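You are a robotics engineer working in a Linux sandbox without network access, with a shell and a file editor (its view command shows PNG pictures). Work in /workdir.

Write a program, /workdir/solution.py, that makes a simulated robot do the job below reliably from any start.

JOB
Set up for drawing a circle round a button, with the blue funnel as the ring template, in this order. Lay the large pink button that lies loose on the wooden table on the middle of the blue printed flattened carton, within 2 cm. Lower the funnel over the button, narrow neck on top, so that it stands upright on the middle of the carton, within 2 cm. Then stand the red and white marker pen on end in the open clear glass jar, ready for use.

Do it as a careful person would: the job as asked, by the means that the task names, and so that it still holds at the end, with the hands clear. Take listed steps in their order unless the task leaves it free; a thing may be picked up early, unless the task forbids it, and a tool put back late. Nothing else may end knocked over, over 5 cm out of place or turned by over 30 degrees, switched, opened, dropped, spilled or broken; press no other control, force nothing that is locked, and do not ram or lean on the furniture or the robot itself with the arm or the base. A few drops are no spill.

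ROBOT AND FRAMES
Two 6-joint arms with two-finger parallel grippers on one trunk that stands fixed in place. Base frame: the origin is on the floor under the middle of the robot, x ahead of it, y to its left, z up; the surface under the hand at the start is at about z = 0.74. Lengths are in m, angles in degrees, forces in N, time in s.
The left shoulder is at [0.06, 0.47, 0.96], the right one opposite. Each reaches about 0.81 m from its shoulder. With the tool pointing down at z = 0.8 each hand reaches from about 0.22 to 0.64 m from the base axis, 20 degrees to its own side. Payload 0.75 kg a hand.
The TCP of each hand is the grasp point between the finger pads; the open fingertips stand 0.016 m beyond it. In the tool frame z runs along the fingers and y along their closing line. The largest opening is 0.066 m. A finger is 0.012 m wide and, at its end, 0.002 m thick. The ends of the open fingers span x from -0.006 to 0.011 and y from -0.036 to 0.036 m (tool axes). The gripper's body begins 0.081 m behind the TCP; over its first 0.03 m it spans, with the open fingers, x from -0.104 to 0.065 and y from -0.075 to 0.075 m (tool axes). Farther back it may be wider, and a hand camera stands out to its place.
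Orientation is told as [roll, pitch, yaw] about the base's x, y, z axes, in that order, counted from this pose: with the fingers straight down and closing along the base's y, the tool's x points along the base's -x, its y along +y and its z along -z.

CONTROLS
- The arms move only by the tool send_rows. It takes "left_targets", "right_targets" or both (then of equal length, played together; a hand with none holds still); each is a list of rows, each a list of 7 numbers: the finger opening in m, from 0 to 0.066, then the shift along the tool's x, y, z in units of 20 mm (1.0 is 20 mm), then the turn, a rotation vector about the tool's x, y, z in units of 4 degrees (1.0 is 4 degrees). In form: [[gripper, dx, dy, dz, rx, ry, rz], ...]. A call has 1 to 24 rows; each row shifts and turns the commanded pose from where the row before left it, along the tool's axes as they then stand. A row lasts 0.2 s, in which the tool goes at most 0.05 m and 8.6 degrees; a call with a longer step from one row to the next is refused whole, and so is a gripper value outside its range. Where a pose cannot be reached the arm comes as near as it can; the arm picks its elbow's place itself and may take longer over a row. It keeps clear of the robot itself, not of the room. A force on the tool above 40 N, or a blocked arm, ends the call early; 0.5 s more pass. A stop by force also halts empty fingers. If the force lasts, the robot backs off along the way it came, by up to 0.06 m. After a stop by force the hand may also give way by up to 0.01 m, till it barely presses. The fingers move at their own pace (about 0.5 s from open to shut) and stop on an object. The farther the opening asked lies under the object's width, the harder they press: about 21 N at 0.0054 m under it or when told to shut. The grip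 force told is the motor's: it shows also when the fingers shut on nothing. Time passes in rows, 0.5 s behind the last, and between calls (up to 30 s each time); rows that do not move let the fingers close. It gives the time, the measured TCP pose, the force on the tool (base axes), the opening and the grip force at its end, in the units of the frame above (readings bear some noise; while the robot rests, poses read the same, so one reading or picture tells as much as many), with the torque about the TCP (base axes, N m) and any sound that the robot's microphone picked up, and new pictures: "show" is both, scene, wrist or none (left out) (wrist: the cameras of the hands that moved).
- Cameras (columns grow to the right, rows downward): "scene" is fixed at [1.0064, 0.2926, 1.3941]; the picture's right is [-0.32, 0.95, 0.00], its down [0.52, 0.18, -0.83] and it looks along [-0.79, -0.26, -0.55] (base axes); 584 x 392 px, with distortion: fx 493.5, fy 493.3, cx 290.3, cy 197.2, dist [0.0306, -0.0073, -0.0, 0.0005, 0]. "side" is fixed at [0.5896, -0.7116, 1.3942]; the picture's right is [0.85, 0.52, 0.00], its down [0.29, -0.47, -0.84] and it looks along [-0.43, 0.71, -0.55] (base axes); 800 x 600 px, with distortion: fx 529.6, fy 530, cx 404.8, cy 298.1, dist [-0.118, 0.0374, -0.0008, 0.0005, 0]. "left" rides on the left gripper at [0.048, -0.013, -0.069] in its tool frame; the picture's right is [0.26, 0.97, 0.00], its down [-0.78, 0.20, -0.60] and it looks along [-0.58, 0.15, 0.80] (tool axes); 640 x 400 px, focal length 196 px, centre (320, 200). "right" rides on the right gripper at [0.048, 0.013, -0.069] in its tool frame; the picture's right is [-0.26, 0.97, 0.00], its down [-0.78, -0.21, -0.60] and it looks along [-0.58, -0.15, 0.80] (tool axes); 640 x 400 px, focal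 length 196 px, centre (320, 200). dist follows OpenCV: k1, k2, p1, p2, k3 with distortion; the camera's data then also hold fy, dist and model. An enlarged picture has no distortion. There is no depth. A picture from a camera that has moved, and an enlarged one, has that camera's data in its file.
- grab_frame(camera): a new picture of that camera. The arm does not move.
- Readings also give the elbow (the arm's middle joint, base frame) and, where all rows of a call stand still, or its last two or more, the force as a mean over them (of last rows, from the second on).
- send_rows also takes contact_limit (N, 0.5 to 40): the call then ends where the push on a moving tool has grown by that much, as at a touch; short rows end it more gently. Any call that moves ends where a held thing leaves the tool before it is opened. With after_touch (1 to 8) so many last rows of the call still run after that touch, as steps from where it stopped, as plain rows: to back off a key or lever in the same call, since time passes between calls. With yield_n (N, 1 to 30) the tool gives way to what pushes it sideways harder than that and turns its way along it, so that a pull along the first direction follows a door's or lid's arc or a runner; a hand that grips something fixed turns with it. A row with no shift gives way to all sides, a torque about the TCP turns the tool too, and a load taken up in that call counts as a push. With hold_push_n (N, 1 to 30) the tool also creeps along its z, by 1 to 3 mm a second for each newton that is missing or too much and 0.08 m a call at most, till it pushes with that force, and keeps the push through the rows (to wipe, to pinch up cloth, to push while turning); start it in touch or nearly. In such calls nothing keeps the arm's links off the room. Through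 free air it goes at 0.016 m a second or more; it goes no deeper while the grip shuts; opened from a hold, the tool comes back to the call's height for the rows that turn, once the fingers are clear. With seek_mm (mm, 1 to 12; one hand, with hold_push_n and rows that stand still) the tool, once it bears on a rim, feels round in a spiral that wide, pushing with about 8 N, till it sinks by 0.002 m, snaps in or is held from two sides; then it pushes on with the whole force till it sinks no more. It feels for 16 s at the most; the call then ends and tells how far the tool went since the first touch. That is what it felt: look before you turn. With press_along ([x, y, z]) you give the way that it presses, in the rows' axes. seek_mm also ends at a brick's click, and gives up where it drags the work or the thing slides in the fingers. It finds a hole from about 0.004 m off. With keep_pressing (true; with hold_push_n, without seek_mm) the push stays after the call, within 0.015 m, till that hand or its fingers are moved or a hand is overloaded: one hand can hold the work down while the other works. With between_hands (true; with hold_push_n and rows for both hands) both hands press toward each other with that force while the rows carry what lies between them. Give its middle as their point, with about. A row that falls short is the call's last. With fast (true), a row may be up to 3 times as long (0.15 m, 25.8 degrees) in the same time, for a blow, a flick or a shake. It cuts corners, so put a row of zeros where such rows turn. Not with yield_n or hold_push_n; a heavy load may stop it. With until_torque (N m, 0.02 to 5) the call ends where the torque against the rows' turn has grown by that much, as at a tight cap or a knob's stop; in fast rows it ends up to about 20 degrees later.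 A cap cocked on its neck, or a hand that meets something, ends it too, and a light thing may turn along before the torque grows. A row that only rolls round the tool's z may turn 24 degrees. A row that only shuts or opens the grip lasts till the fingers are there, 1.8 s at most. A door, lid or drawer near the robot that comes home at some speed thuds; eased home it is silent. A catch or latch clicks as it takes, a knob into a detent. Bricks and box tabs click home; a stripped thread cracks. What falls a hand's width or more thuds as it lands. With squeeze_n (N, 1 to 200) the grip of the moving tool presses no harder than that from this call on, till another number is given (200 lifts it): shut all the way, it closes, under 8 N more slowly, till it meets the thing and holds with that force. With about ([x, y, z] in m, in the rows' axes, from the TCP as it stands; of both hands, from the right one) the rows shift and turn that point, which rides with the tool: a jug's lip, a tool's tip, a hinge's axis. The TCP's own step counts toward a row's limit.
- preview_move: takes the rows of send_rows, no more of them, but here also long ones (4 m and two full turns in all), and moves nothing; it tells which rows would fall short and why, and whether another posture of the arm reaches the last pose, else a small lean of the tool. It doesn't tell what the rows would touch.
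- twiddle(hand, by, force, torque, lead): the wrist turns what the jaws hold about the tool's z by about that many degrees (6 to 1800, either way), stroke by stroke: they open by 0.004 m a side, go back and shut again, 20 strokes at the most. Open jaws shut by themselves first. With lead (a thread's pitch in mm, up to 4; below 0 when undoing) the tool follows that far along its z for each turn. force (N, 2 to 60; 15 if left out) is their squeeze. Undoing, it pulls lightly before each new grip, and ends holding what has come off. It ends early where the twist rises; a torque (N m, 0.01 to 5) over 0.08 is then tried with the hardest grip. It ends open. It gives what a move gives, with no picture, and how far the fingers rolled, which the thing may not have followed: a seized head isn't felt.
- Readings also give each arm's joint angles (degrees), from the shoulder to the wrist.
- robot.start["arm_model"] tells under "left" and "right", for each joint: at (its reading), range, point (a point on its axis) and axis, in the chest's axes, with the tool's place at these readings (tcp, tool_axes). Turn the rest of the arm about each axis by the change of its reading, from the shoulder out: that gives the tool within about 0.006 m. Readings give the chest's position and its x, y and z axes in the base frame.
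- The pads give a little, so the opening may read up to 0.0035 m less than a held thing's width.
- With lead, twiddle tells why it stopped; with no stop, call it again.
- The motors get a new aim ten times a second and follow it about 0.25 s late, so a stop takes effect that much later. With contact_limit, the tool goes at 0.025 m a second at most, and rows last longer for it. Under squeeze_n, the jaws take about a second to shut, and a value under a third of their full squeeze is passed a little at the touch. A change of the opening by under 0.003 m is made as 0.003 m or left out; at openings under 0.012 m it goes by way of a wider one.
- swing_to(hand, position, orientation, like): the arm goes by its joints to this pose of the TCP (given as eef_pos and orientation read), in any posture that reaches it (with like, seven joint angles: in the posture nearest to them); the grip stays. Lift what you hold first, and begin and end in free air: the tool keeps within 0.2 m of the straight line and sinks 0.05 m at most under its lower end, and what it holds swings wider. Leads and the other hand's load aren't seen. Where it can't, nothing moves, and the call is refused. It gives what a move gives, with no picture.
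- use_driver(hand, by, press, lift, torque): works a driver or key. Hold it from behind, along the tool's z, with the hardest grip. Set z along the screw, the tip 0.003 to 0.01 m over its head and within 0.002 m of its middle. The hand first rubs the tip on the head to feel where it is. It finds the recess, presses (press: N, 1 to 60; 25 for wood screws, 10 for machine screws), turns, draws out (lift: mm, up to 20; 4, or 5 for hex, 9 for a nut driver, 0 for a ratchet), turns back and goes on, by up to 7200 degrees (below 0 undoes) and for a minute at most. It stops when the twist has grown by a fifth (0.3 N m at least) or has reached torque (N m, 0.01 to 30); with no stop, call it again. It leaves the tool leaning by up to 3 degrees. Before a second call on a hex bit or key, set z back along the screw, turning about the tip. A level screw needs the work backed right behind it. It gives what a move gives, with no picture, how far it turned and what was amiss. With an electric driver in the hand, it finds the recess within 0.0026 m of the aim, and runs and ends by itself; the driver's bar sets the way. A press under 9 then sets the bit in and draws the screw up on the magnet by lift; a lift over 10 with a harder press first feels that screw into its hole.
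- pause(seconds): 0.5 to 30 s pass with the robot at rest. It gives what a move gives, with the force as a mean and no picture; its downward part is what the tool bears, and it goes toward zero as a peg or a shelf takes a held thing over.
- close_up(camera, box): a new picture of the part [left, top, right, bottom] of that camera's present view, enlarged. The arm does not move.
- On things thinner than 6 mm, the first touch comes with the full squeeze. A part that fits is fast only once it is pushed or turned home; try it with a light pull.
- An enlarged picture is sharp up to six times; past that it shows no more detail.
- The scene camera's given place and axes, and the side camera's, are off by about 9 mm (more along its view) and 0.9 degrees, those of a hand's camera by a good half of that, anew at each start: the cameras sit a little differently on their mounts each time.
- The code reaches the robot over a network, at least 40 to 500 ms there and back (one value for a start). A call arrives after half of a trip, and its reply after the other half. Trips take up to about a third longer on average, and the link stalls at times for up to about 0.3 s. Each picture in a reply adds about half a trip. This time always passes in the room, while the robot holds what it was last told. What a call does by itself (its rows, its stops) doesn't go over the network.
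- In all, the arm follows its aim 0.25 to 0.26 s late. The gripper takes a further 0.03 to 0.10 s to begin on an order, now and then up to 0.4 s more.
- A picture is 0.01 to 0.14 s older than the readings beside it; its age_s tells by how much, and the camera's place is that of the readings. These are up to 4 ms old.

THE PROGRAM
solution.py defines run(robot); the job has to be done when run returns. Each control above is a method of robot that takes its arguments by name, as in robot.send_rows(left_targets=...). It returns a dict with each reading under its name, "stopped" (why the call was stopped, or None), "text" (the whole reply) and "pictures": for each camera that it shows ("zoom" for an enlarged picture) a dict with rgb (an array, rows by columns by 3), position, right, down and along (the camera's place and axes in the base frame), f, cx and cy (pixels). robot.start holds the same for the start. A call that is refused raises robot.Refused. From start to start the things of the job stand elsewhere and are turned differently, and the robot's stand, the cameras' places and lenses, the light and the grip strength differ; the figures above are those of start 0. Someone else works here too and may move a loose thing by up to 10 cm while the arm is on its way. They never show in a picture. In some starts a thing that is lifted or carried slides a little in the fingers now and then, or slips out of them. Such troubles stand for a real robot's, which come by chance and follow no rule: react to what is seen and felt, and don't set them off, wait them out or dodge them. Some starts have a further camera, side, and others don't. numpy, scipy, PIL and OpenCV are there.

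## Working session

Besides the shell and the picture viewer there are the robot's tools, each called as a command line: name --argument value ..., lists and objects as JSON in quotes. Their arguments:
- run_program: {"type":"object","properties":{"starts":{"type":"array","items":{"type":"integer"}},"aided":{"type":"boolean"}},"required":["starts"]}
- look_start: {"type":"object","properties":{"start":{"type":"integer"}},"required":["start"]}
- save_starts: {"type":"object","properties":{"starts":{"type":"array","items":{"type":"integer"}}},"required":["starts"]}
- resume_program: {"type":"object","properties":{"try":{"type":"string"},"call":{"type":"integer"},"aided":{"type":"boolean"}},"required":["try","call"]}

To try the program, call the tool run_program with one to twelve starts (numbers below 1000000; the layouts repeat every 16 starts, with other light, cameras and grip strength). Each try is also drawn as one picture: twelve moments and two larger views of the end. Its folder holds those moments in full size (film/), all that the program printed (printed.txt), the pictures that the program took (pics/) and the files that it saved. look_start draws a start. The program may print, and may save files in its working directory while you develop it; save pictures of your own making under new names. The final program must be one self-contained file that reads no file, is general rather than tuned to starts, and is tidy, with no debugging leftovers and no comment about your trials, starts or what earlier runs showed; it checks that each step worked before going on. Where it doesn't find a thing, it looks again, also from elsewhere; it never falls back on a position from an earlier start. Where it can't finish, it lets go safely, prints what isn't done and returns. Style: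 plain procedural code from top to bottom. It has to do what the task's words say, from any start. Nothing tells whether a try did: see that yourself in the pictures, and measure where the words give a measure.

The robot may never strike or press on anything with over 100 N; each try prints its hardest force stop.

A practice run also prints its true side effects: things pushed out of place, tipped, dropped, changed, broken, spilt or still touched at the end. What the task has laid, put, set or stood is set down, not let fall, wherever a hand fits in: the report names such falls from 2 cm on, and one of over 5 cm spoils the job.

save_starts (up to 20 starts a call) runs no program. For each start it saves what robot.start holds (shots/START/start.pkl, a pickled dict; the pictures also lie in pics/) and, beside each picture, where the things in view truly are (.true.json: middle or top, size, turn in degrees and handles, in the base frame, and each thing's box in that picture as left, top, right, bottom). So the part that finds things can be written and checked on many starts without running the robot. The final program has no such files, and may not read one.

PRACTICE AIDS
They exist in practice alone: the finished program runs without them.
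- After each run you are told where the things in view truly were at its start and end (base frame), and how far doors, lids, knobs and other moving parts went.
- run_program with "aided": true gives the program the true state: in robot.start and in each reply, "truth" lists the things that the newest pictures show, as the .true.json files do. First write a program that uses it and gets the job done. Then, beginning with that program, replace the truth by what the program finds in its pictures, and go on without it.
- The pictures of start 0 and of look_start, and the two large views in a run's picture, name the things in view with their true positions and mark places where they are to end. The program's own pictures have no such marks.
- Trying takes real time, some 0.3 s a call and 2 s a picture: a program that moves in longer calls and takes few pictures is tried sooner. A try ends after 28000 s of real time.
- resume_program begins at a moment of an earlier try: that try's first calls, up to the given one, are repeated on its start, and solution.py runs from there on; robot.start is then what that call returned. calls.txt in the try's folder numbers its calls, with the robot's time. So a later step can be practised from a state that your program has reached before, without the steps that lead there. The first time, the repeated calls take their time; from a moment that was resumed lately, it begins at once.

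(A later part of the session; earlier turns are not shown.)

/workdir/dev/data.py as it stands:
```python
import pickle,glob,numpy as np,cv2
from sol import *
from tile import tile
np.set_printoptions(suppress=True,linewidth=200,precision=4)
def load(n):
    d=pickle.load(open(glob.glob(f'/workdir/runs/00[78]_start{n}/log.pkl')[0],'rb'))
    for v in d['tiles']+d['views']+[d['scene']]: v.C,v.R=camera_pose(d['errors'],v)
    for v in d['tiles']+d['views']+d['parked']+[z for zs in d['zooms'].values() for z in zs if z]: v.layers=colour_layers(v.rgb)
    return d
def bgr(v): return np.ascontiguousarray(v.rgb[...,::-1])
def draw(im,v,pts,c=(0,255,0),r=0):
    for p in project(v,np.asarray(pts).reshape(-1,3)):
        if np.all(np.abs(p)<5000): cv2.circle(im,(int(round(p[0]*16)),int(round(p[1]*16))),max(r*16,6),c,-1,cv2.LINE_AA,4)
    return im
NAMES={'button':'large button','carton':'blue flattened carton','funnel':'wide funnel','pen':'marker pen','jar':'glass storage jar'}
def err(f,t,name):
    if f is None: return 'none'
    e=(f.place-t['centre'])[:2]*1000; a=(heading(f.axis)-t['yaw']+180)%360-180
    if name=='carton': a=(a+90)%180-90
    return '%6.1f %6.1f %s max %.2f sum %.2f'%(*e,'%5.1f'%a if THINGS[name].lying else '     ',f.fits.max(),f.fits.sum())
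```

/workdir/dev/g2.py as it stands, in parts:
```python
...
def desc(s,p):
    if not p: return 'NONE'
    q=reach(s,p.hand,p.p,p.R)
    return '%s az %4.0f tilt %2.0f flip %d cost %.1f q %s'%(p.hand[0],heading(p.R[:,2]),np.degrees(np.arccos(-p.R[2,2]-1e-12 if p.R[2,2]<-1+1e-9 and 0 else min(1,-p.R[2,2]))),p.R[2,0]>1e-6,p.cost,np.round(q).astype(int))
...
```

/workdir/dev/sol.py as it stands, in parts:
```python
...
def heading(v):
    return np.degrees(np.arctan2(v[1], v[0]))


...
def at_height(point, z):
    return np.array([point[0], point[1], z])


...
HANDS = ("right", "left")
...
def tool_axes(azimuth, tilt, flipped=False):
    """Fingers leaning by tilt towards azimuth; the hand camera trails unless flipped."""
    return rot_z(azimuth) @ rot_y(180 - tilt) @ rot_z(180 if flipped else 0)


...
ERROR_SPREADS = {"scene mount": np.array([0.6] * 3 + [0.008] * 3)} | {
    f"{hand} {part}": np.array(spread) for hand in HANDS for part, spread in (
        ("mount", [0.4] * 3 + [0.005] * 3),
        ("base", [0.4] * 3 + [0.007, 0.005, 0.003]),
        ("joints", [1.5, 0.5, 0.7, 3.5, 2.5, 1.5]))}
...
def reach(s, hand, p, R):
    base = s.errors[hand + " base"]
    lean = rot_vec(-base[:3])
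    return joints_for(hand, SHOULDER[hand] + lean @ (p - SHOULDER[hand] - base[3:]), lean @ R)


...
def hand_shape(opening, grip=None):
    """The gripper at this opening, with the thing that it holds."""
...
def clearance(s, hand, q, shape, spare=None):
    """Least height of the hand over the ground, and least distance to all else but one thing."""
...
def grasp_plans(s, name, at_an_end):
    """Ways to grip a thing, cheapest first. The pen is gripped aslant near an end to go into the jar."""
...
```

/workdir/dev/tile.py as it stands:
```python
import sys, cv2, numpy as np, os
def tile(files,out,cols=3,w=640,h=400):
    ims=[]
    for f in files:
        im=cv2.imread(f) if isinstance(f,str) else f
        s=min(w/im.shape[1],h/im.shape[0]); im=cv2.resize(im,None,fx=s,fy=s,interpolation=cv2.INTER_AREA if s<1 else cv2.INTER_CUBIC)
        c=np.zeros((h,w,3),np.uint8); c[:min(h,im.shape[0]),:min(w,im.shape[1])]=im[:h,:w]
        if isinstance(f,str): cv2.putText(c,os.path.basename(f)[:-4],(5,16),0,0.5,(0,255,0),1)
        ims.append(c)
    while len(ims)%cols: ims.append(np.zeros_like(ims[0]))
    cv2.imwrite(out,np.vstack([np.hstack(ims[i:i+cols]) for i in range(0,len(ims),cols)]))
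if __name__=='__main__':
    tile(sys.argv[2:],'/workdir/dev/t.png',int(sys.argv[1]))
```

run_program --starts '[33,35,36,39,40,42]' --aided true

```text
start 33: the program ran to its end; ended at 381 s after 333 calls; force stops 0; side effects: none; picture: runs/013_start33/film.png
truly, at the start (base frame, m): large button middle [0.59, -0.127, 0.742], turned 8.0 degrees; blue flattened carton middle [0.321, 0.015, 0.742], turned 35.0 degrees; wide funnel middle [0.264, -0.257, 0.777], turned -43.0 degrees; marker pen middle [0.259, 0.238, 0.749], turned 117.0 degrees; glass storage jar middle [0.365, 0.242, 0.806], turned -21.0 degrees; bag of safety pins middle [0.556, 0.205, 0.747], turned 90.0 degrees; bag of white labels middle [0.579, 0.212, 0.751], turned 90.0 degrees; bag of black cord ends middle [0.615, 0.121, 0.747], turned 90.0 degrees
truly, at the end (base frame, m): large button middle [0.32, 0.011, 0.745], turned 31.0 degrees; blue flattened carton middle [0.323, 0.013, 0.742], turned 34.0 degrees; wide funnel middle [0.323, 0.014, 0.781], turned -23.0 degrees; marker pen middle [0.259, 0.238, 0.749], turned 117.0 degrees; glass storage jar middle [0.365, 0.242, 0.806], turned -21.0 degrees
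m 65
 226 #133   notice pen True [0.2653 0.2384 0.749 ] hd 116 moved 0.7 [0.63 0.45 0.15]
 226 #133 lower right p [0.3289 0.018  0.7611] az 50 tilt 10 flip 0 cost 0.6
       20:(-0.2 -0.3 0.5|5) 12:(-0.6 -0.1 -0.1|5) 5:(-0.5 -0.1 -0.4|4) 0:(-1.3 -1.6 -1.1|7) left -1.1
 237 #140   fingers 0.038 0.0382 0.1 [0.3279 0.0169 0.7605]
 249 #156 NEXT funnel button 1.4 funnel 276.1
 265 #163 lower right p [ 0.2714 -0.2554  0.808 ] az 30 tilt 0 flip 0 cost 0.6
       20:(-1.2 0.3 -1.3|6) 12:(-0.4 1.3 0.1|8) 5:(-0.4 0.4 0.2|7) -0:(-0.3 0.6 -0.0|6) left -0.0
 277 #170   fingers 0 0.0544 13.5 [ 0.2708 -0.2552  0.8073]
 281 #172   carry 25 top 62 room 35
 287 #178   notice pen True [0.2645 0.2379 0.749 ] hd 116 moved 0.5 [0.44 0.   0.  ]
 287 #178 lower right p [0.3304 0.015  0.8113] az 50 tilt 0 flip 0 cost 0.6
       20:(0.4 0.7 1.1|5) 12:(-0.0 -0.2 -1.2|3) 5:(-0.5 -1.1 -0.9|4) -0:(-0.1 -0.5 0.2|5) left 0.2
 298 #185   fingers 0.066 0.066 0.0 [0.3306 0.0151 0.8115]
 311 #198   notice button False None  moved -1.0 None
 311 #202 NEXT pen button 0.9 funnel 2.4
Trying again: no arm can reach the place
 318 #212   notice button False None  moved -1.0 None
 318 #216 NEXT pen button 0.9 funnel 2.5
Trying again: no arm can reach the place
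 318 #225   notice button False None  moved -1.0 None
 318 #229 NEXT pen button 0.5 funnel 2.0
Trying again: no arm can reach the place
 318 #238   notice button False None  moved -1.0 None
 318 #242 NEXT pen button 0.5 funnel 2.0
Trying again: no arm can reach the place
 318 #251   notice button False None  moved -1.0 None
 318 #255 NEXT pen button 0.3 funnel 1.9
Trying again: no arm can reach the place
 318 #264   notice button False None  moved -1.0 None
 318 #268 NEXT pen button 0.9 funnel 2.4
Trying again: no arm can reach the place
 318 #277   notice button False None  moved -1.0 None
 318 #281 NEXT pen button 0.7 funnel 2.2
Trying again: no arm can reach the place
 318 #290   notice button False None  moved -1.0 None
 318 #294 NEXT pen button 0.7 funnel 2.2
Trying again: no arm can reach the place
 318 #303   notice button False None  moved -1.0 None
 318 #307 NEXT pen button 0.4 funnel 1.9
Trying again: no arm can reach the place
 318 #316   notice button False None  moved -1.0 None
 318 #320 NEXT pen button 0.7 funnel 2.2
Trying again: no arm can reach the place
 318 #329   notice button False None  moved -1.0 None
 318 #333 NEXT pen button 0.6 funnel 2.2
Trying again: no arm can reach the place
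Not done: the pen is not in the jar.

start 35: the program ran to its end; ended at 542 s after 273 calls; force stops 0; side effects: none; picture: runs/013_start35/film.png
truly, at the start (base frame, m): large button middle [0.644, -0.219, 0.742], turned 20.0 degrees; blue flattened carton middle [0.544, -0.028, 0.742], turned 13.0 degrees; wide funnel middle [0.534, -0.333, 0.777], turned 137.0 degrees; marker pen middle [0.487, 0.187, 0.749], turned -66.0 degrees; glass storage jar middle [0.477, 0.324, 0.806], turned -15.0 degrees
truly, at the end (base frame, m): large button middle [0.546, -0.027, 0.745], turned 41.0 degrees; blue flattened carton middle [0.544, -0.028, 0.742], turned 13.0 degrees; wide funnel middle [0.545, -0.026, 0.781], turned 163.0 degrees; marker pen middle [0.474, 0.318, 0.812], turned -36.0 degrees; glass storage jar middle [0.477, 0.324, 0.806], turned -15.0 degrees
) left 0.1
 280 #122   fingers 0 0.0561 12.2 [ 0.5304 -0.3304  0.809 ]
 285 #124   carry 22 top 56 room 93
 291 #129 lower right p [ 0.5399 -0.0266  0.813 ] az 40 tilt 20 flip 0 cost 0.9
       20:(-0.8 1.3 -0.4|4) 12:(-1.4 0.7 -2.7|0) 5:(-2.0 0.1 -2.3|2) -0:(-0.2 1.4 1.0|5) left 1.0
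 305 #136   fingers 0.066 0.066 0.1 [ 0.5399 -0.0253  0.8112]
 320 #149   notice button False None  moved -1.0 None
 320 #153   notice pen True [0.4846 0.1902 0.749 ] hd -66 moved 0.5 [0.6  0.51 0.56]
 320 #153 NEXT pen button 4.5 funnel 2.1
 347 #161   notice jar True [0.4739 0.3294 0.74  ] hd 0 moved 3.2 [0.1  0.21 0.  ]
 347 #161 lower left p [0.4856 0.1887 0.757 ] az -66 tilt 0 flip 0 cost 0.8
       20:(1.0 0.7 0.8|5) 12:(0.7 0.9 -0.1|5) 5:(0.0 1.4 -0.3|5) -0:(1.0 1.0 -0.6|7) left -0.6
 361 #168   fingers 0 0.0156 25.1 [0.4845 0.1883 0.7559]
 363 #169   ASIDE left p [0.4983 0.168  0.756 ] az -130 tilt 0 flip 0 cost 1.0
 363 #169   carry 27 top 101 room 22
 372 #175   notice jar True [0.4659 0.3153 0.74  ] hd 0 moved 16.2 [0.01 0.48 0.  ]
 372 #179   held pen [0.1563 0.     0.4687] turn 0.0 [0.78 0.87 0.65]
 372 #179   ASIDE left p [0.4982 0.1679 0.7564] az 50 tilt 0 flip 1 cost 0.8
 372 #179 lower left p [0.4982 0.1679 0.7564] az 50 tilt 0 flip 1 cost 0.8
       20:(-2.0 -0.1 -0.2|5) 12:(-2.1 0.0 -0.6|6) 5:(-1.0 -0.3 -0.1|4) -0:(-1.9 0.3 0.2|5) left 0.2
 391 #186   fingers 0.038 0.0371 0.0 [0.4962 0.1686 0.7557]
 405 #195   notice jar True [0.4727 0.3266 0.74  ] hd 0 moved 13.1 [0.64 0.52 0.78]
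 405 #200   notice button False None  moved -1.0 None
 405 #205 NEXT pen button 4.9 funnel 2.9
 442 #219   anchor left z 0.81 [0. 0. 0.] [0. 0. 0.]
 442 #219 lower left p [0.4607 0.1258 0.7574] az 49 tilt 50 flip 0 cost 1.2
       20:(0.2 -1.3 -1.6|4) 12:(0.1 -1.3 2.2|5) 5:(-0.4 -1.1 1.1|7) -0:(-1.6 -0.3 -0.5|7) left -0.5
 457 #226   fingers 0 0.019 25.0 [0.4597 0.125  0.7569]
 462 #228   carry 57 top 255 room 29
 477 #235   notice jar True [0.4727 0.328  0.74  ] hd 0 moved 4.3 [ 0.68  0.65 -0.06]
 477 #239   held pen [ 1.1686 -0.      2.0907] turn -0.4 [0.97 0.92 0.24]
 477 #239 lower left p [0.4731 0.3304 0.8739] az -100 tilt 40 flip 1 cost 3.2
       20:(0.3 0.9 -0.6|6) 12:(1.0 0.7 -0.2|6) 5:(-0.2 1.1 -0.7|6) 0:(-1.3 -0.0 -0.3|4) left -0.3
 508 #253   fingers 0.029 0.0292 0.2 [0.4722 0.3305 0.8735]
 521 #266   notice button False None  moved -1.0 None
   in jar [0.4713 0.3202 0.8115] axis [ 0.     -0.0034  1.    ] [0.98 0.95 0.29]
 538 #273 NEXT None button 4.7 funnel 2.5
Done.

start 36: the program ran to its end; ended at 463 s after 279 calls; force stops 0; side effects: none; picture: runs/013_start36/film.png
truly, at the start (base frame, m): large button middle [0.537, -0.011, 0.742], turned 56.0 degrees; blue flattened carton middle [0.336, 0.115, 0.742], turned -105.0 degrees; wide funnel middle [0.294, -0.25, 0.777], turned -67.0 degrees; marker pen middle [0.295, 0.44, 0.749], turned 2.0 degrees; glass storage jar middle [0.509, 0.39, 0.806], turned 7.0 degrees
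truly, at the end (base frame, m): large button middle [0.336, 0.115, 0.745], turned 81.0 degrees; blue flattened carton middle [0.336, 0.115, 0.742], turned -105.0 degrees; wide funnel middle [0.337, 0.113, 0.781], turned -108.0 degrees; marker pen middle [0.515, 0.384, 0.812], turned -117.0 degrees; glass storage jar middle [0.509, 0.39, 0.806], turned 7.0 degrees
118  0.7588]
 181 #84   carry 7 top 51 room 59
 185 #89 lower right p [0.3374 0.1164 0.7628] az 70 tilt 30 flip 0 cost 0.8
       20:(-2.5 -2.0 -1.3|5) 12:(0.1 0.6 2.3|4) 5:(-1.1 -0.5 -1.0|6) 0:(-1.1 -0.1 -0.7|5) left -0.7
 197 #96   fingers 0.038 0.0384 0.1 [0.3361 0.1157 0.7621]
 210 #115 NEXT funnel button 1.7 funnel 367.7
 235 #123 lower right p [ 0.2957 -0.2535  0.8098] az 120 tilt 20 flip 0 cost 1.4
       20:(0.9 0.6 -0.2|6) 12:(0.4 0.4 -0.2|6) 5:(0.8 -0.0 0.1|6) 0:(0.0 -0.3 -0.5|7) left -0.5
 247 #130   fingers 0 0.0559 12.3 [ 0.2954 -0.2542  0.8089]
 252 #132   carry 30 top 57 room 62
 260 #138 lower right p [0.3369 0.1129 0.8129] az 80 tilt 20 flip 0 cost 0.9
       20:(1.7 1.2 3.7|4) 12:(0.4 0.1 1.5|5) 5:(0.2 -0.8 0.3|5) -0:(0.2 -1.7 -1.2|2) left -1.2
 272 #145   fingers 0.066 0.0657 0.1 [0.3369 0.1105 0.8123]
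 286 #159   notice button False None  moved -1.0 None
 286 #164 NEXT pen button 2.7 funnel 2.6
 304 #171 lower left p [0.2973 0.4408 0.757 ] az 1 tilt 0 flip 0 cost 1.1
       20:(-1.0 0.3 -0.1|7) 12:(-0.9 0.4 -0.1|8) 5:(1.4 0.3 0.5|8) -0:(1.2 -0.1 0.3|8) left 0.3
 314 #178   fingers 0 0.0156 33.2 [0.2982 0.4413 0.7569]
 317 #179   ASIDE left p [0.3787 0.4534 0.7569] az 110 tilt 0 flip 0 cost 1.3
 317 #179   carry 35 top 51 room 27
 326 #189   held pen [-1.9547  0.     -0.0361] turn 0.6 [0.56 0.39 0.77]
 326 #189   ASIDE left p [0.3795 0.4516 0.7568] az 110 tilt 1 flip 0 cost 0.8
 326 #189 lower left p [0.3795 0.4516 0.7568] az 110 tilt 1 flip 0 cost 0.8
       20:(0.7 0.4 0.5|7) 12:(0.2 -0.2 0.1|5) 5:(-2.6 -0.1 -1.1|6) 0:(-1.5 -0.2 0.3|8) left 0.3
 340 #196   fingers 0.038 0.0376 0.1 [0.3777 0.4514 0.7571]
 355 #210   notice button False None  moved -1.0 None
 355 #215 NEXT pen button 2.9 funnel 2.8
 377 #223 lower left p [0.3585 0.507  0.7537] az -71 tilt 45 flip 1 cost 1.1
       20:(0.2 1.6 -0.2|8) 12:(1.1 0.9 1.0|7) 5:(0.8 0.8 0.5|6) 0:(-0.6 -1.2 -0.5|7) left -0.5
 388 #230   fingers 0 0.019 33.3 [0.3585 0.5058 0.7533]
 392 #232   carry 47 top 283 room 27
 411 #244   held pen [ 1.4354 -0.      3.1892] turn -0.6 [0.6  0.83 0.44]
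 411 #244 lower left p [0.5121 0.3866 0.876 ] az -50 tilt 44 flip 0 cost 3.3
       20:(-0.8 -1.2 0.6|5) 12:(-0.2 0.4 -0.2|6) 5:(0.2 0.7 0.6|6) -0:(0.5 0.6 -0.9|6) left -0.9
 434 #258   fingers 0.029 0.0289 0.1 [0.5118 0.3875 0.8738]
 448 #272   notice button False None  moved -1.0 None
   in jar [0.5164 0.3838 0.8115] axis [0.0052 0.0275 0.9996] [0.56 0.98 0.74]
 461 #279 NEXT None button 2.9 funnel 2.8
Done.

start 39: the program ran to its end; ended at 496 s after 280 calls; force stops 0; side effects: none; picture: runs/013_start39/film.png
truly, at the start (base frame, m): large button middle [0.588, -0.109, 0.742], turned -151.0 degrees; blue flattened carton middle [0.401, 0.04, 0.742], turned -104.0 degrees; wide funnel middle [0.41, -0.249, 0.777], turned 23.0 degrees; marker pen middle [0.313, 0.282, 0.749], turned 25.0 degrees; glass storage jar middle [0.526, 0.291, 0.806], turned -83.0 degrees; bag of safety pins middle [0.606, 0.155, 0.747], turned 90.0 degrees; bag of white labels middle [0.629, 0.162, 0.751], turned 90.0 degrees; bag of olive buttons middle [0.682, 0.221, 0.747], turned 90.0 degrees
truly, at the end (base frame, m): large button middle [0.402, 0.041, 0.745], turned -131.0 degrees; blue flattened carton middle [0.401, 0.039, 0.742], turned -104.0 degrees; wide funnel middle [0.4, 0.041, 0.781], turned 43.0 degrees; marker pen middle [0.531, 0.28, 0.812], turned -64.0 degrees; glass storage jar middle [0.526, 0.291, 0.806], turned -83.0 degrees
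ost 1.0
       20:(0.7 -0.9 -0.1|6) 12:(0.0 -0.1 -0.1|6) 5:(-1.3 -1.0 -1.7|6) -0:(0.4 0.1 0.0|6) left 0.0
 264 #132   fingers 0 0.0559 11.8 [ 0.406  -0.2507  0.8081]
 269 #134   carry 24 top 56 room 128
 276 #140   notice jar True [0.5216 0.29   0.74  ] hd 0 moved 1.9 [0.23 0.3  0.1 ]
 276 #140 lower right p [0.3962 0.0382 0.8121] az 50 tilt 10 flip 0 cost 0.8
       20:(-0.0 1.6 4.3|5) 12:(-1.8 0.6 -1.1|1) 5:(-2.0 0.1 -0.4|2) -0:(-1.0 -0.4 -0.4|4) left -0.4
 290 #147   fingers 0.066 0.0657 0.0 [0.3961 0.0386 0.8123]
 305 #161   notice button False None  moved -1.0 None
 305 #166 NEXT pen button 4.1 funnel 2.0
 326 #173   notice carton True [0.3976 0.0374 0.744 ] hd 78 moved 1.4 [0.46 0.38 0.16]
 326 #173 lower left p [0.3089 0.2818 0.757 ] az 25 tilt 0 flip 0 cost 0.7
       20:(-0.3 0.0 0.9|7) 12:(-1.2 0.7 -0.2|8) 5:(-0.7 0.6 -0.4|6) -0:(-0.6 0.8 0.2|7) left 0.2
 339 #180   fingers 0 0.0156 31.3 [0.3074 0.2833 0.7564]
 342 #181   ASIDE left p [0.3815 0.2912 0.7564] az 40 tilt 0 flip 0 cost 1.1
 342 #181   carry 8 top 79 room 22
 345 #190   held pen [0.5381 0.     0.3347] turn -0.7 [0.84 0.47 0.82]
 345 #190   ASIDE left p [0.382  0.2917 0.7568] az -140 tilt 1 flip 1 cost 0.9
 345 #190 lower left p [0.382  0.2917 0.7568] az -140 tilt 1 flip 1 cost 0.9
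       20:(-0.6 0.1 -0.7|6) 12:(0.3 -0.1 0.7|6) 5:(0.4 0.7 0.2|6) -0:(0.5 0.9 0.6|6) left 0.6
 362 #197   fingers 0.038 0.0376 0.1 [0.3825 0.2927 0.7574]
 375 #211   notice button False None  moved -1.0 None
 375 #216 NEXT pen button 2.8 funnel 1.9
 403 #225   anchor left z 0.81 [0. 0. 0.] [0. 0. 0.]
 403 #225   notice carton True [0.3959 0.0374 0.744 ] hd 76 moved 0.6 [0.44 0.39 0.17]
 403 #225 lower left p [0.3359 0.2538 0.758 ] az 39 tilt 45 flip 0 cost 1.4
       20:(1.4 -2.6 1.5|7) 12:(0.5 -1.9 0.7|6) 5:(-0.1 -1.2 0.4|7) 0:(-0.3 -0.7 -0.1|8) left -0.1
 417 #232   fingers 0 0.0156 31.8 [0.3361 0.2526 0.7578]
 421 #234   carry 50 top 313 room 25
 435 #245   held pen [2.4424 0.     2.7342] turn -2.4 [ 0.93  0.72 -0.01]
 435 #245 lower left p [0.5191 0.2903 0.877 ] az -60 tilt 47 flip 1 cost 4.5
       20:(0.3 0.7 0.1|5) 12:(0.6 -0.6 -1.2|6) 5:(0.0 -0.6 -0.3|5) 0:(0.3 -0.3 0.6|5) left 0.6
 463 #259   fingers 0.029 0.0285 0.0 [0.5192 0.2901 0.8768]
 478 #273   notice button False None  moved -1.0 None
   in jar [0.4958 0.2874 0.8107] axis [ 0.1447 -0.0409  0.9886] [0.7  0.   0.01]
   in jar [0.5259 0.277  0.8115] axis [ 0.0155 -0.0155 -0.9998] [0.96 0.69 0.61]
 493 #280 NEXT None button 2.3 funnel 2.3
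Done.

start 40: the program ran to its end; ended at 620 s after 397 calls; force stops 0; side effects: none; picture: runs/013_start40/film.png
truly, at the start (base frame, m): large button middle [0.584, -0.059, 0.742], turned 27.0 degrees; blue flattened carton middle [0.355, 0.089, 0.742], turned -147.0 degrees; wide funnel middle [0.297, -0.169, 0.777], turned 102.0 degrees; marker pen middle [0.307, 0.459, 0.749], turned -51.0 degrees; glass storage jar middle [0.484, 0.284, 0.806], turned -102.0 degrees
truly, at the end (base frame, m): large button middle [0.354, 0.093, 0.745], turned 52.0 degrees; blue flattened carton middle [0.355, 0.089, 0.742], turned -147.0 degrees; wide funnel middle [0.356, 0.089, 0.781], turned 67.0 degrees; marker pen middle [0.479, 0.273, 0.812], turned -55.0 degrees; glass storage jar middle [0.484, 0.284, 0.806], turned -102.0 degrees
ngers 0 0.0159 20.0 [0.3103 0.4574 0.7564]
 406 #234   ASIDE left p [0.381  0.4483 0.7564] az -60 tilt 0 flip 0 cost 0.9
 406 #234   carry 6 top 50 room 47
 409 #243   held pen [-1.3773 -0.     -1.8829] turn 0.2 [0.53 0.7  0.85]
 409 #243   ASIDE left p [0.3802 0.4496 0.756 ] az -60 tilt 0 flip 0 cost 0.7
 409 #243 lower left p [0.3802 0.4496 0.756 ] az -60 tilt 0 flip 0 cost 0.7
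       20:(0.4 0.1 0.5|6) 12:(-0.1 0.8 -0.5|6) 5:(-0.3 0.4 0.3|5) -0:(-1.4 0.0 0.3|11) left 0.3
 424 #250   fingers 0.038 0.0377 0.0 [0.3788 0.4499 0.7563]
 435 #262   notice button False None  moved -1.0 None
 435 #266 NEXT pen button 3.1 funnel 1.1
 457 #274 lower left p [0.3468 0.5028 0.7537] az -60 tilt 45 flip 1 cost 1.6
       20:(0.1 0.8 -0.1|7) 12:(-0.4 0.2 0.1|9) 5:(0.1 0.1 -0.6|7) -0:(0.2 0.9 0.6|8) left 0.6
 468 #281   fingers 0 0.0159 20.1 [0.3467 0.5031 0.7533]
 473 #283   carry 46 top 256 room 26
Trying again: stopped in row 20 (left hand): the held thing left the tool; the commanded pose is now the measured one
 480 #285   fingers 0.038 0.0381 0.0 [0.4123 0.4772 0.8813]
 491 #297   notice button False None  moved -1.0 None
   in jar [0.4808 0.2825 0.8044] axis [0.1989 0.3993 0.895 ] [0.37 0.   0.  ]
   in jar [0.4821 0.2792 0.8045] axis [-0.1977 -0.3955 -0.8969] [0.36 0.   0.04]
 503 #307   SEARCH pen
 503 #320   notice pen True [0.4353 0.5547 0.749 ] hd -59 moved -1.0 0.76
 503 #320 NEXT pen button 3.8 funnel 0.3
 527 #326   anchor left z 0.80 [0. 0. 0.] [0. 0. 0.]
 527 #326 lower left p [0.4665 0.5019 0.7537] az 121 tilt 45 flip 1 cost 1.3
       20:(1.4 -0.5 0.7|5) 12:(0.0 -0.5 -0.5|6) 5:(-1.3 -0.4 -0.3|6) -0:(-0.9 -0.3 -1.3|6) left -1.3
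 538 #333   fingers 0 0.017 20.6 [0.4669 0.5016 0.7524]
 540 #334   carry 42 top 313 room 27
 552 #345   held pen [-2.2858  0.      1.9146] turn -6.2 [0.04 0.76 0.65]
 552 #345   carry 2 top 169 room 37
 559 #354   held pen [ 0.3151  0.     -0.7031] turn 4.1 [0.25 0.88 0.67]
 559 #354   carry 2 top 169 room 38
 565 #363   held pen [ 2.0074 -0.     -0.1636] turn -0.2 [0.09 0.87 0.62]
 565 #363 lower left p [0.484  0.2743 0.8741] az -100 tilt 43 flip 0 cost 3.4
       20:(-0.1 -0.2 0.0|5) 12:(-0.9 -0.9 -0.9|4) 5:(-0.2 -1.3 0.3|7) 0:(-0.2 -0.4 0.3|6) left 0.3
 590 #377   fingers 0.029 0.0289 0.1 [0.4835 0.2737 0.8732]
 606 #390   notice button False [0.4452 0.2165 0.74  ] hd 0 moved 159.2 [0.39 0.   0.  ]
   in jar [0.4814 0.271  0.8115] axis [-0.      0.0034  1.    ] [0.59 0.96 0.66]
 618 #397 NEXT None button 2.5 funnel 1.2
Done.

start 42: the program ran to its end; ended at 436 s after 276 calls; force stops 0; side effects: none; picture: runs/013_start42/film.png
truly, at the start (base frame, m): large button middle [0.547, -0.152, 0.742], turned -159.0 degrees; blue flattened carton middle [0.33, 0.059, 0.742], turned 171.0 degrees; wide funnel middle [0.342, -0.23, 0.777], turned -126.0 degrees; marker pen middle [0.266, 0.403, 0.749], turned 155.0 degrees; glass storage jar middle [0.425, 0.324, 0.806], turned 65.0 degrees
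truly, at the end (base frame, m): large button middle [0.333, 0.06, 0.745], turned -128.0 degrees; blue flattened carton middle [0.33, 0.059, 0.742], turned 171.0 degrees; wide funnel middle [0.331, 0.059, 0.781], turned -101.0 degrees; marker pen middle [0.43, 0.313, 0.812], turned -118.0 degrees; glass storage jar middle [0.425, 0.324, 0.806], turned 65.0 degrees
on True [0.3329 0.0588 0.744 ] hd 170 moved 0.9 [0.44 0.31 0.2 ]
 223 #120 lower right p [ 0.3472 -0.2285  0.8086] az 45 tilt 5 flip 0 cost 0.8
       20:(0.1 -1.0 -0.4|5) 12:(-0.3 -1.5 -0.3|5) 5:(0.8 -0.6 -0.1|7) -0:(1.3 -0.3 0.3|6) left 0.3
 235 #127   fingers 0 0.0556 12.1 [ 0.3477 -0.2286  0.8079]
 240 #129   carry 26 top 60 room 90
 247 #135   notice jar True [0.4284 0.3245 0.74  ] hd 0 moved 0.6 [0.3  0.42 0.2 ]
 247 #135 lower right p [0.334  0.0608 0.8119] az 70 tilt 5 flip 0 cost 0.8
       20:(0.9 -0.7 0.4|6) 12:(0.9 -0.7 0.3|6) 5:(1.1 -0.5 1.2|6) 0:(0.0 -0.4 -0.4|4) left -0.4
 257 #142   fingers 0.066 0.0657 0.0 [0.3349 0.0597 0.8095]
 270 #156   notice button False None  moved -1.0 None
 270 #161   notice pen True [0.2701 0.4012 0.749 ] hd 155 moved 0.2 [0.63 0.   0.37]
 270 #161 NEXT pen button 5.9 funnel 2.3
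 286 #168 lower left p [0.2716 0.4015 0.757 ] az -26 tilt 0 flip 0 cost 1.9
       20:(-0.7 1.1 -0.6|8) 12:(0.4 -0.1 -0.2|8) 5:(0.3 -0.4 0.3|8) 0:(-0.4 -0.3 0.7|8) left 0.7
 297 #175   fingers 0 0.0157 24.8 [0.2716 0.4009 0.7569]
 299 #176   ASIDE left p [0.379  0.4528 0.7569] az 110 tilt 0 flip 0 cost 1.6
 299 #176   carry 47 top 80 room 25
 312 #187   held pen [-0.2663 -0.     -0.1736] turn 0.3 [0.59 0.6  0.86]
 312 #187   ASIDE left p [0.3792 0.4526 0.7567] az 110 tilt 0 flip 0 cost 0.9
 312 #187 lower left p [0.3792 0.4526 0.7567] az 110 tilt 0 flip 0 cost 0.9
       20:(0.1 -0.9 0.5|8) 12:(0.0 -0.9 0.9|6) 5:(-0.2 0.1 0.6|6) 0:(-1.0 -0.1 0.3|7) left 0.3
 324 #194   fingers 0.038 0.0377 0.0 [0.379  0.4523 0.7569]
 339 #208   notice button False None  moved -1.0 None
 339 #213 NEXT pen button 6.1 funnel 2.4
 359 #221 lower left p [0.3592 0.5066 0.7537] az -69 tilt 45 flip 1 cost 1.6
       20:(0.4 0.5 0.3|7) 12:(-0.7 -1.0 0.9|9) 5:(-1.0 -1.3 -0.7|9) -0:(-1.0 0.7 -0.8|7) left -0.8
 369 #228   fingers 0 0.0157 25.3 [0.3591 0.5077 0.7531]
 373 #230   carry 60 top 198 room 26
 387 #241   held pen [-1.0682 -0.      0.7799] turn 0.2 [0.87 0.81 0.3 ]
 387 #241 lower left p [0.4305 0.3174 0.8757] az -70 tilt 45 flip 0 cost 3.7
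       20:(-0.2 0.1 0.4|8) 12:(0.1 -0.0 0.3|7) 5:(-0.2 0.2 1.2|7) -0:(-0.4 -0.1 -0.4|6) left -0.4
 409 #255   fingers 0.029 0.0286 0.2 [0.4299 0.3177 0.8746]
 423 #269   notice button False None  moved -1.0 None
   in jar [0.4115 0.3366 0.8114] axis [-0.0172  0.0379  0.9991] [ 0.78  0.   -0.03]
   in jar [0.4337 0.3118 0.8115] axis [ 0.0052 -0.0207 -0.9998] [0.91 0.81 0.47]
 435 #276 NEXT None button 5.3 funnel 2.3
Done.
```

```bash
cd /workdir/dev; head -8 ../runs/013_start33/printed.txt | cut -c1-200; cat g2.py; cat > g4.py <<'E'
from data import *
import sol
F=pickle.load(open('fakes.pkl','rb')); print(type(F), list(F)[:3] if isinstance(F,dict) else len(F)); s=F[17] if isinstance(F,dict) else F[1]; print(vars(s).keys())
E
python3 g4.py; cat g1.py
```

```text
misfit 0.0005 matches 14 [ 1.   0.4  0.2 -3.9 -2.   1.5] [ 0.1  0.2 -0.9 -0.3 -1.2  0.4]
 112 #47   notice carton True [0.3272 0.0155 0.744 ] hd 34 moved -1.0 0.9
 112 #47   notice button True [ 0.596  -0.1275  0.74  ] hd 0 moved -1.0 0.99
 112 #47   notice funnel True [ 0.2685 -0.2567  0.74  ] hd 0 moved -1.0 0.76
 112 #47   notice pen True [0.2653 0.2375 0.749 ] hd 116 moved -1.0 1.0
 112 #47   notice jar True [0.3722 0.2425 0.74  ] hd 0 moved -1.0 0.74
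 134 #64 NEXT button button 304.6 funnel 278.1
 153 #72 lower right p [ 0.5957 -0.1281  0.7578] az 30 tilt 20 flip 0 cost 1.7
from data import *
import time,sys
S=pickle.load(open('fakes.pkl','rb'))
def desc(s,p):
    if not p: return 'NONE'
    q=reach(s,p.hand,p.p,p.R)
    return '%s az %4.0f tilt %2.0f flip %d cost %.1f q %s'%(p.hand[0],heading(p.R[:,2]),np.degrees(np.arccos(-p.R[2,2]-1e-12 if p.R[2,2]<-1+1e-9 and 0 else min(1,-p.R[2,2]))),p.R[2,0]>1e-6,p.cost,np.round(q).astype(int))
if __name__=='__main__':
  for name in ('button','funnel','pen'):
    for n,s in S.items():
        t0=time.time(); p=direct_grasp(s,name); t1=time.time()-t0
        th=s.things.pop(name); g=goal_plans(s,p.grip)[0] if p else None
        print(n%16,name,desc(s,p),'->',desc(s,g),'%.1fs'%t1, ('cap' if p.grip.place@p.grip.axis<0 else 'plug') if p and name=='pen' else '')
        s.things[name]=th
        if name!='pen': th.place=s.things['carton'].place.copy()
<class 'dict'> [16, 17, 18]
dict_keys(['errors', 'things', 'grip', 'reply', 'clutter'])
from data import *
import time,sys
def fake(n):
    d=load(n); s=SimpleNamespace(errors=d['errors'],things={},grip=None,reply={h+'_joint angles':np.insert(PARKED,2,0) for h in HANDS})
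    vs=d['tiles']+d['views']
    for k in ('carton','button','funnel','pen','jar'):
        assert notice(s,vs,k,square(d['truth'][NAMES[k]]['centre'],.06)),k
    map_clutter(s,vs+d['parked'])
    return s
if __name__=='__main__':
    pickle.dump({n:fake(n) for n in range(16,32)},open('fakes.pkl','wb'))
```

```bash
cd /workdir/dev; cat > g4.py <<'E'
from data import *
from g2 import desc
import sol,collections
F=pickle.load(open('fakes.pkl','rb'))
for s in F.values(): s.errors={k:np.zeros_like(v) for k,v in ERROR_SPREADS.items()}
pickle.dump(F,open('fakes.pkl','wb'))
s=F[17]
for k,t in s.things.items(): print(k,t.place,heading(t.axis))
for k in ('button','funnel'): s.things[k].place=s.things['carton'].place.copy()
print([desc(s,p) for p in grasp_plans(s,'pen',False)])
print([desc(s,p) for p in grasp_plans(s,'pen',True)])
th=s.things['pen']; shape=hand_shape(.038)
for along in (0,-.025,.025,-.05,.05):
  for end in (1,-1):
    for tilt in (0,15,30,45):
      for fl in (0,1):
        R=tool_axes(heading(end*th.axis),tilt,fl); p=at_height(th.place+th.axis*along,.757)
        o=''
        for h in HANDS:
            q=reach(s,h,p,R)
            o+=' | '+('-' if q is None else '%s %s'%(q.round(),np.round(np.array(clearance(s,h,q,shape,'pen'))*1000)))
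        if o!=' | - | -' and along in(0,.05,-.05): print(along,end,tilt,fl,o)
E
python3 g4.py; python3 tile.py 2 ../runs/013_start33/film/11*.png ../runs/013_start33/pics/000_side.png 2>/dev/null || python3 tile.py 1 ../runs/013_start33/film/11*.png
```

```text
carton [0.3275 0.0127 0.744 ] 34.322375612163746
button [ 0.5965 -0.1315  0.74  ] 0.0
funnel [ 0.268  -0.2607  0.74  ] 0.0
pen [0.2655 0.2362 0.749 ] 116.35221058411877
jar [0.3719 0.2414 0.74  ] 0.0
[]
[]
0 1 0 0  | - | [ 49.  21. 129.  -0.  29. 165.] [ 1. -7.]
0 1 0 1  | - | [ 49.  21. 129.  -0.  29. -15.] [ 1. -4.]
0 1 15 1  | - | [ 51.  28. 118.  -4.  49. -10.] [ 1. -8.]
0 1 30 1  | - | [ 52.  36. 106.  -6.  67.  -7.] [ 2. -4.]
0 1 45 1  | - | [53. 45. 94. -7. 85. -7.] [ 4. -7.]
0 -1 0 0  | - | [ 49.  21. 129.   0.  29. -15.] [ 1. -4.]
0 -1 0 1  | - | [ 49.  21. 129.   0.  29. 165.] [ 1. -7.]
0 -1 30 0  | - | [  42.   19.  149.  146.   20. -167.] [ -1. -10.]
0 -1 30 1  | - | [ 42.  19. 149. 146.  20.  13.] [  2. -13.]
-0.05 1 0 0  | - | [ 51.  26. 118.  -0.  35. 167.] [ 1. -7.]
-0.05 1 0 1  | - | [ 51.  26. 118.  -0.  35. -13.] [ 1. -6.]
-0.05 1 15 1  | - | [ 52.  33. 106.  -4.  55.  -9.] [ 1. -5.]
-0.05 1 30 1  | - | [54. 42. 93. -5. 75. -7.] [ 2. -8.]
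-0.05 1 45 1  | - | [54. 52. 79. -7. 93. -7.] [  1. -32.]
-0.05 -1 0 0  | - | [ 51.  26. 118.   0.  35. -13.] [ 1. -6.]
-0.05 -1 0 1  | - | [ 51.  26. 118.   0.  35. 167.] [ 1. -7.]
-0.05 -1 45 1  | - | [ 43.  28. 146. 157.  40.   3.] [ 4. -9.]
0.05 1 0 0  | - | [ 46.  16. 140.  -0.  24. 162.] [ 1. -7.]
0.05 1 0 1  | - | [ 46.  16. 140.  -0.  24. -18.] [ 1. -7.]
0.05 1 15 1  | - | [ 49.  23. 129.  -6.  43. -10.] [ 1. -8.]
0.05 1 30 1  | - | [ 51.  31. 118.  -7.  61.  -8.] [ 2. -5.]
0.05 1 45 1  | - | [ 52.  40. 107.  -8.  77.  -6.] [ 4. -8.]
0.05 -1 0 0  | - | [ 46.  16. 140.   0.  24. -18.] [ 1. -7.]
0.05 -1 0 1  | - | [ 46.  16. 140.   0.  24. 162.] [ 1. -7.]
0.05 -1 30 1  | - | [ 36.  17. 158. 147.  26.   5.] [  2. -31.]
```

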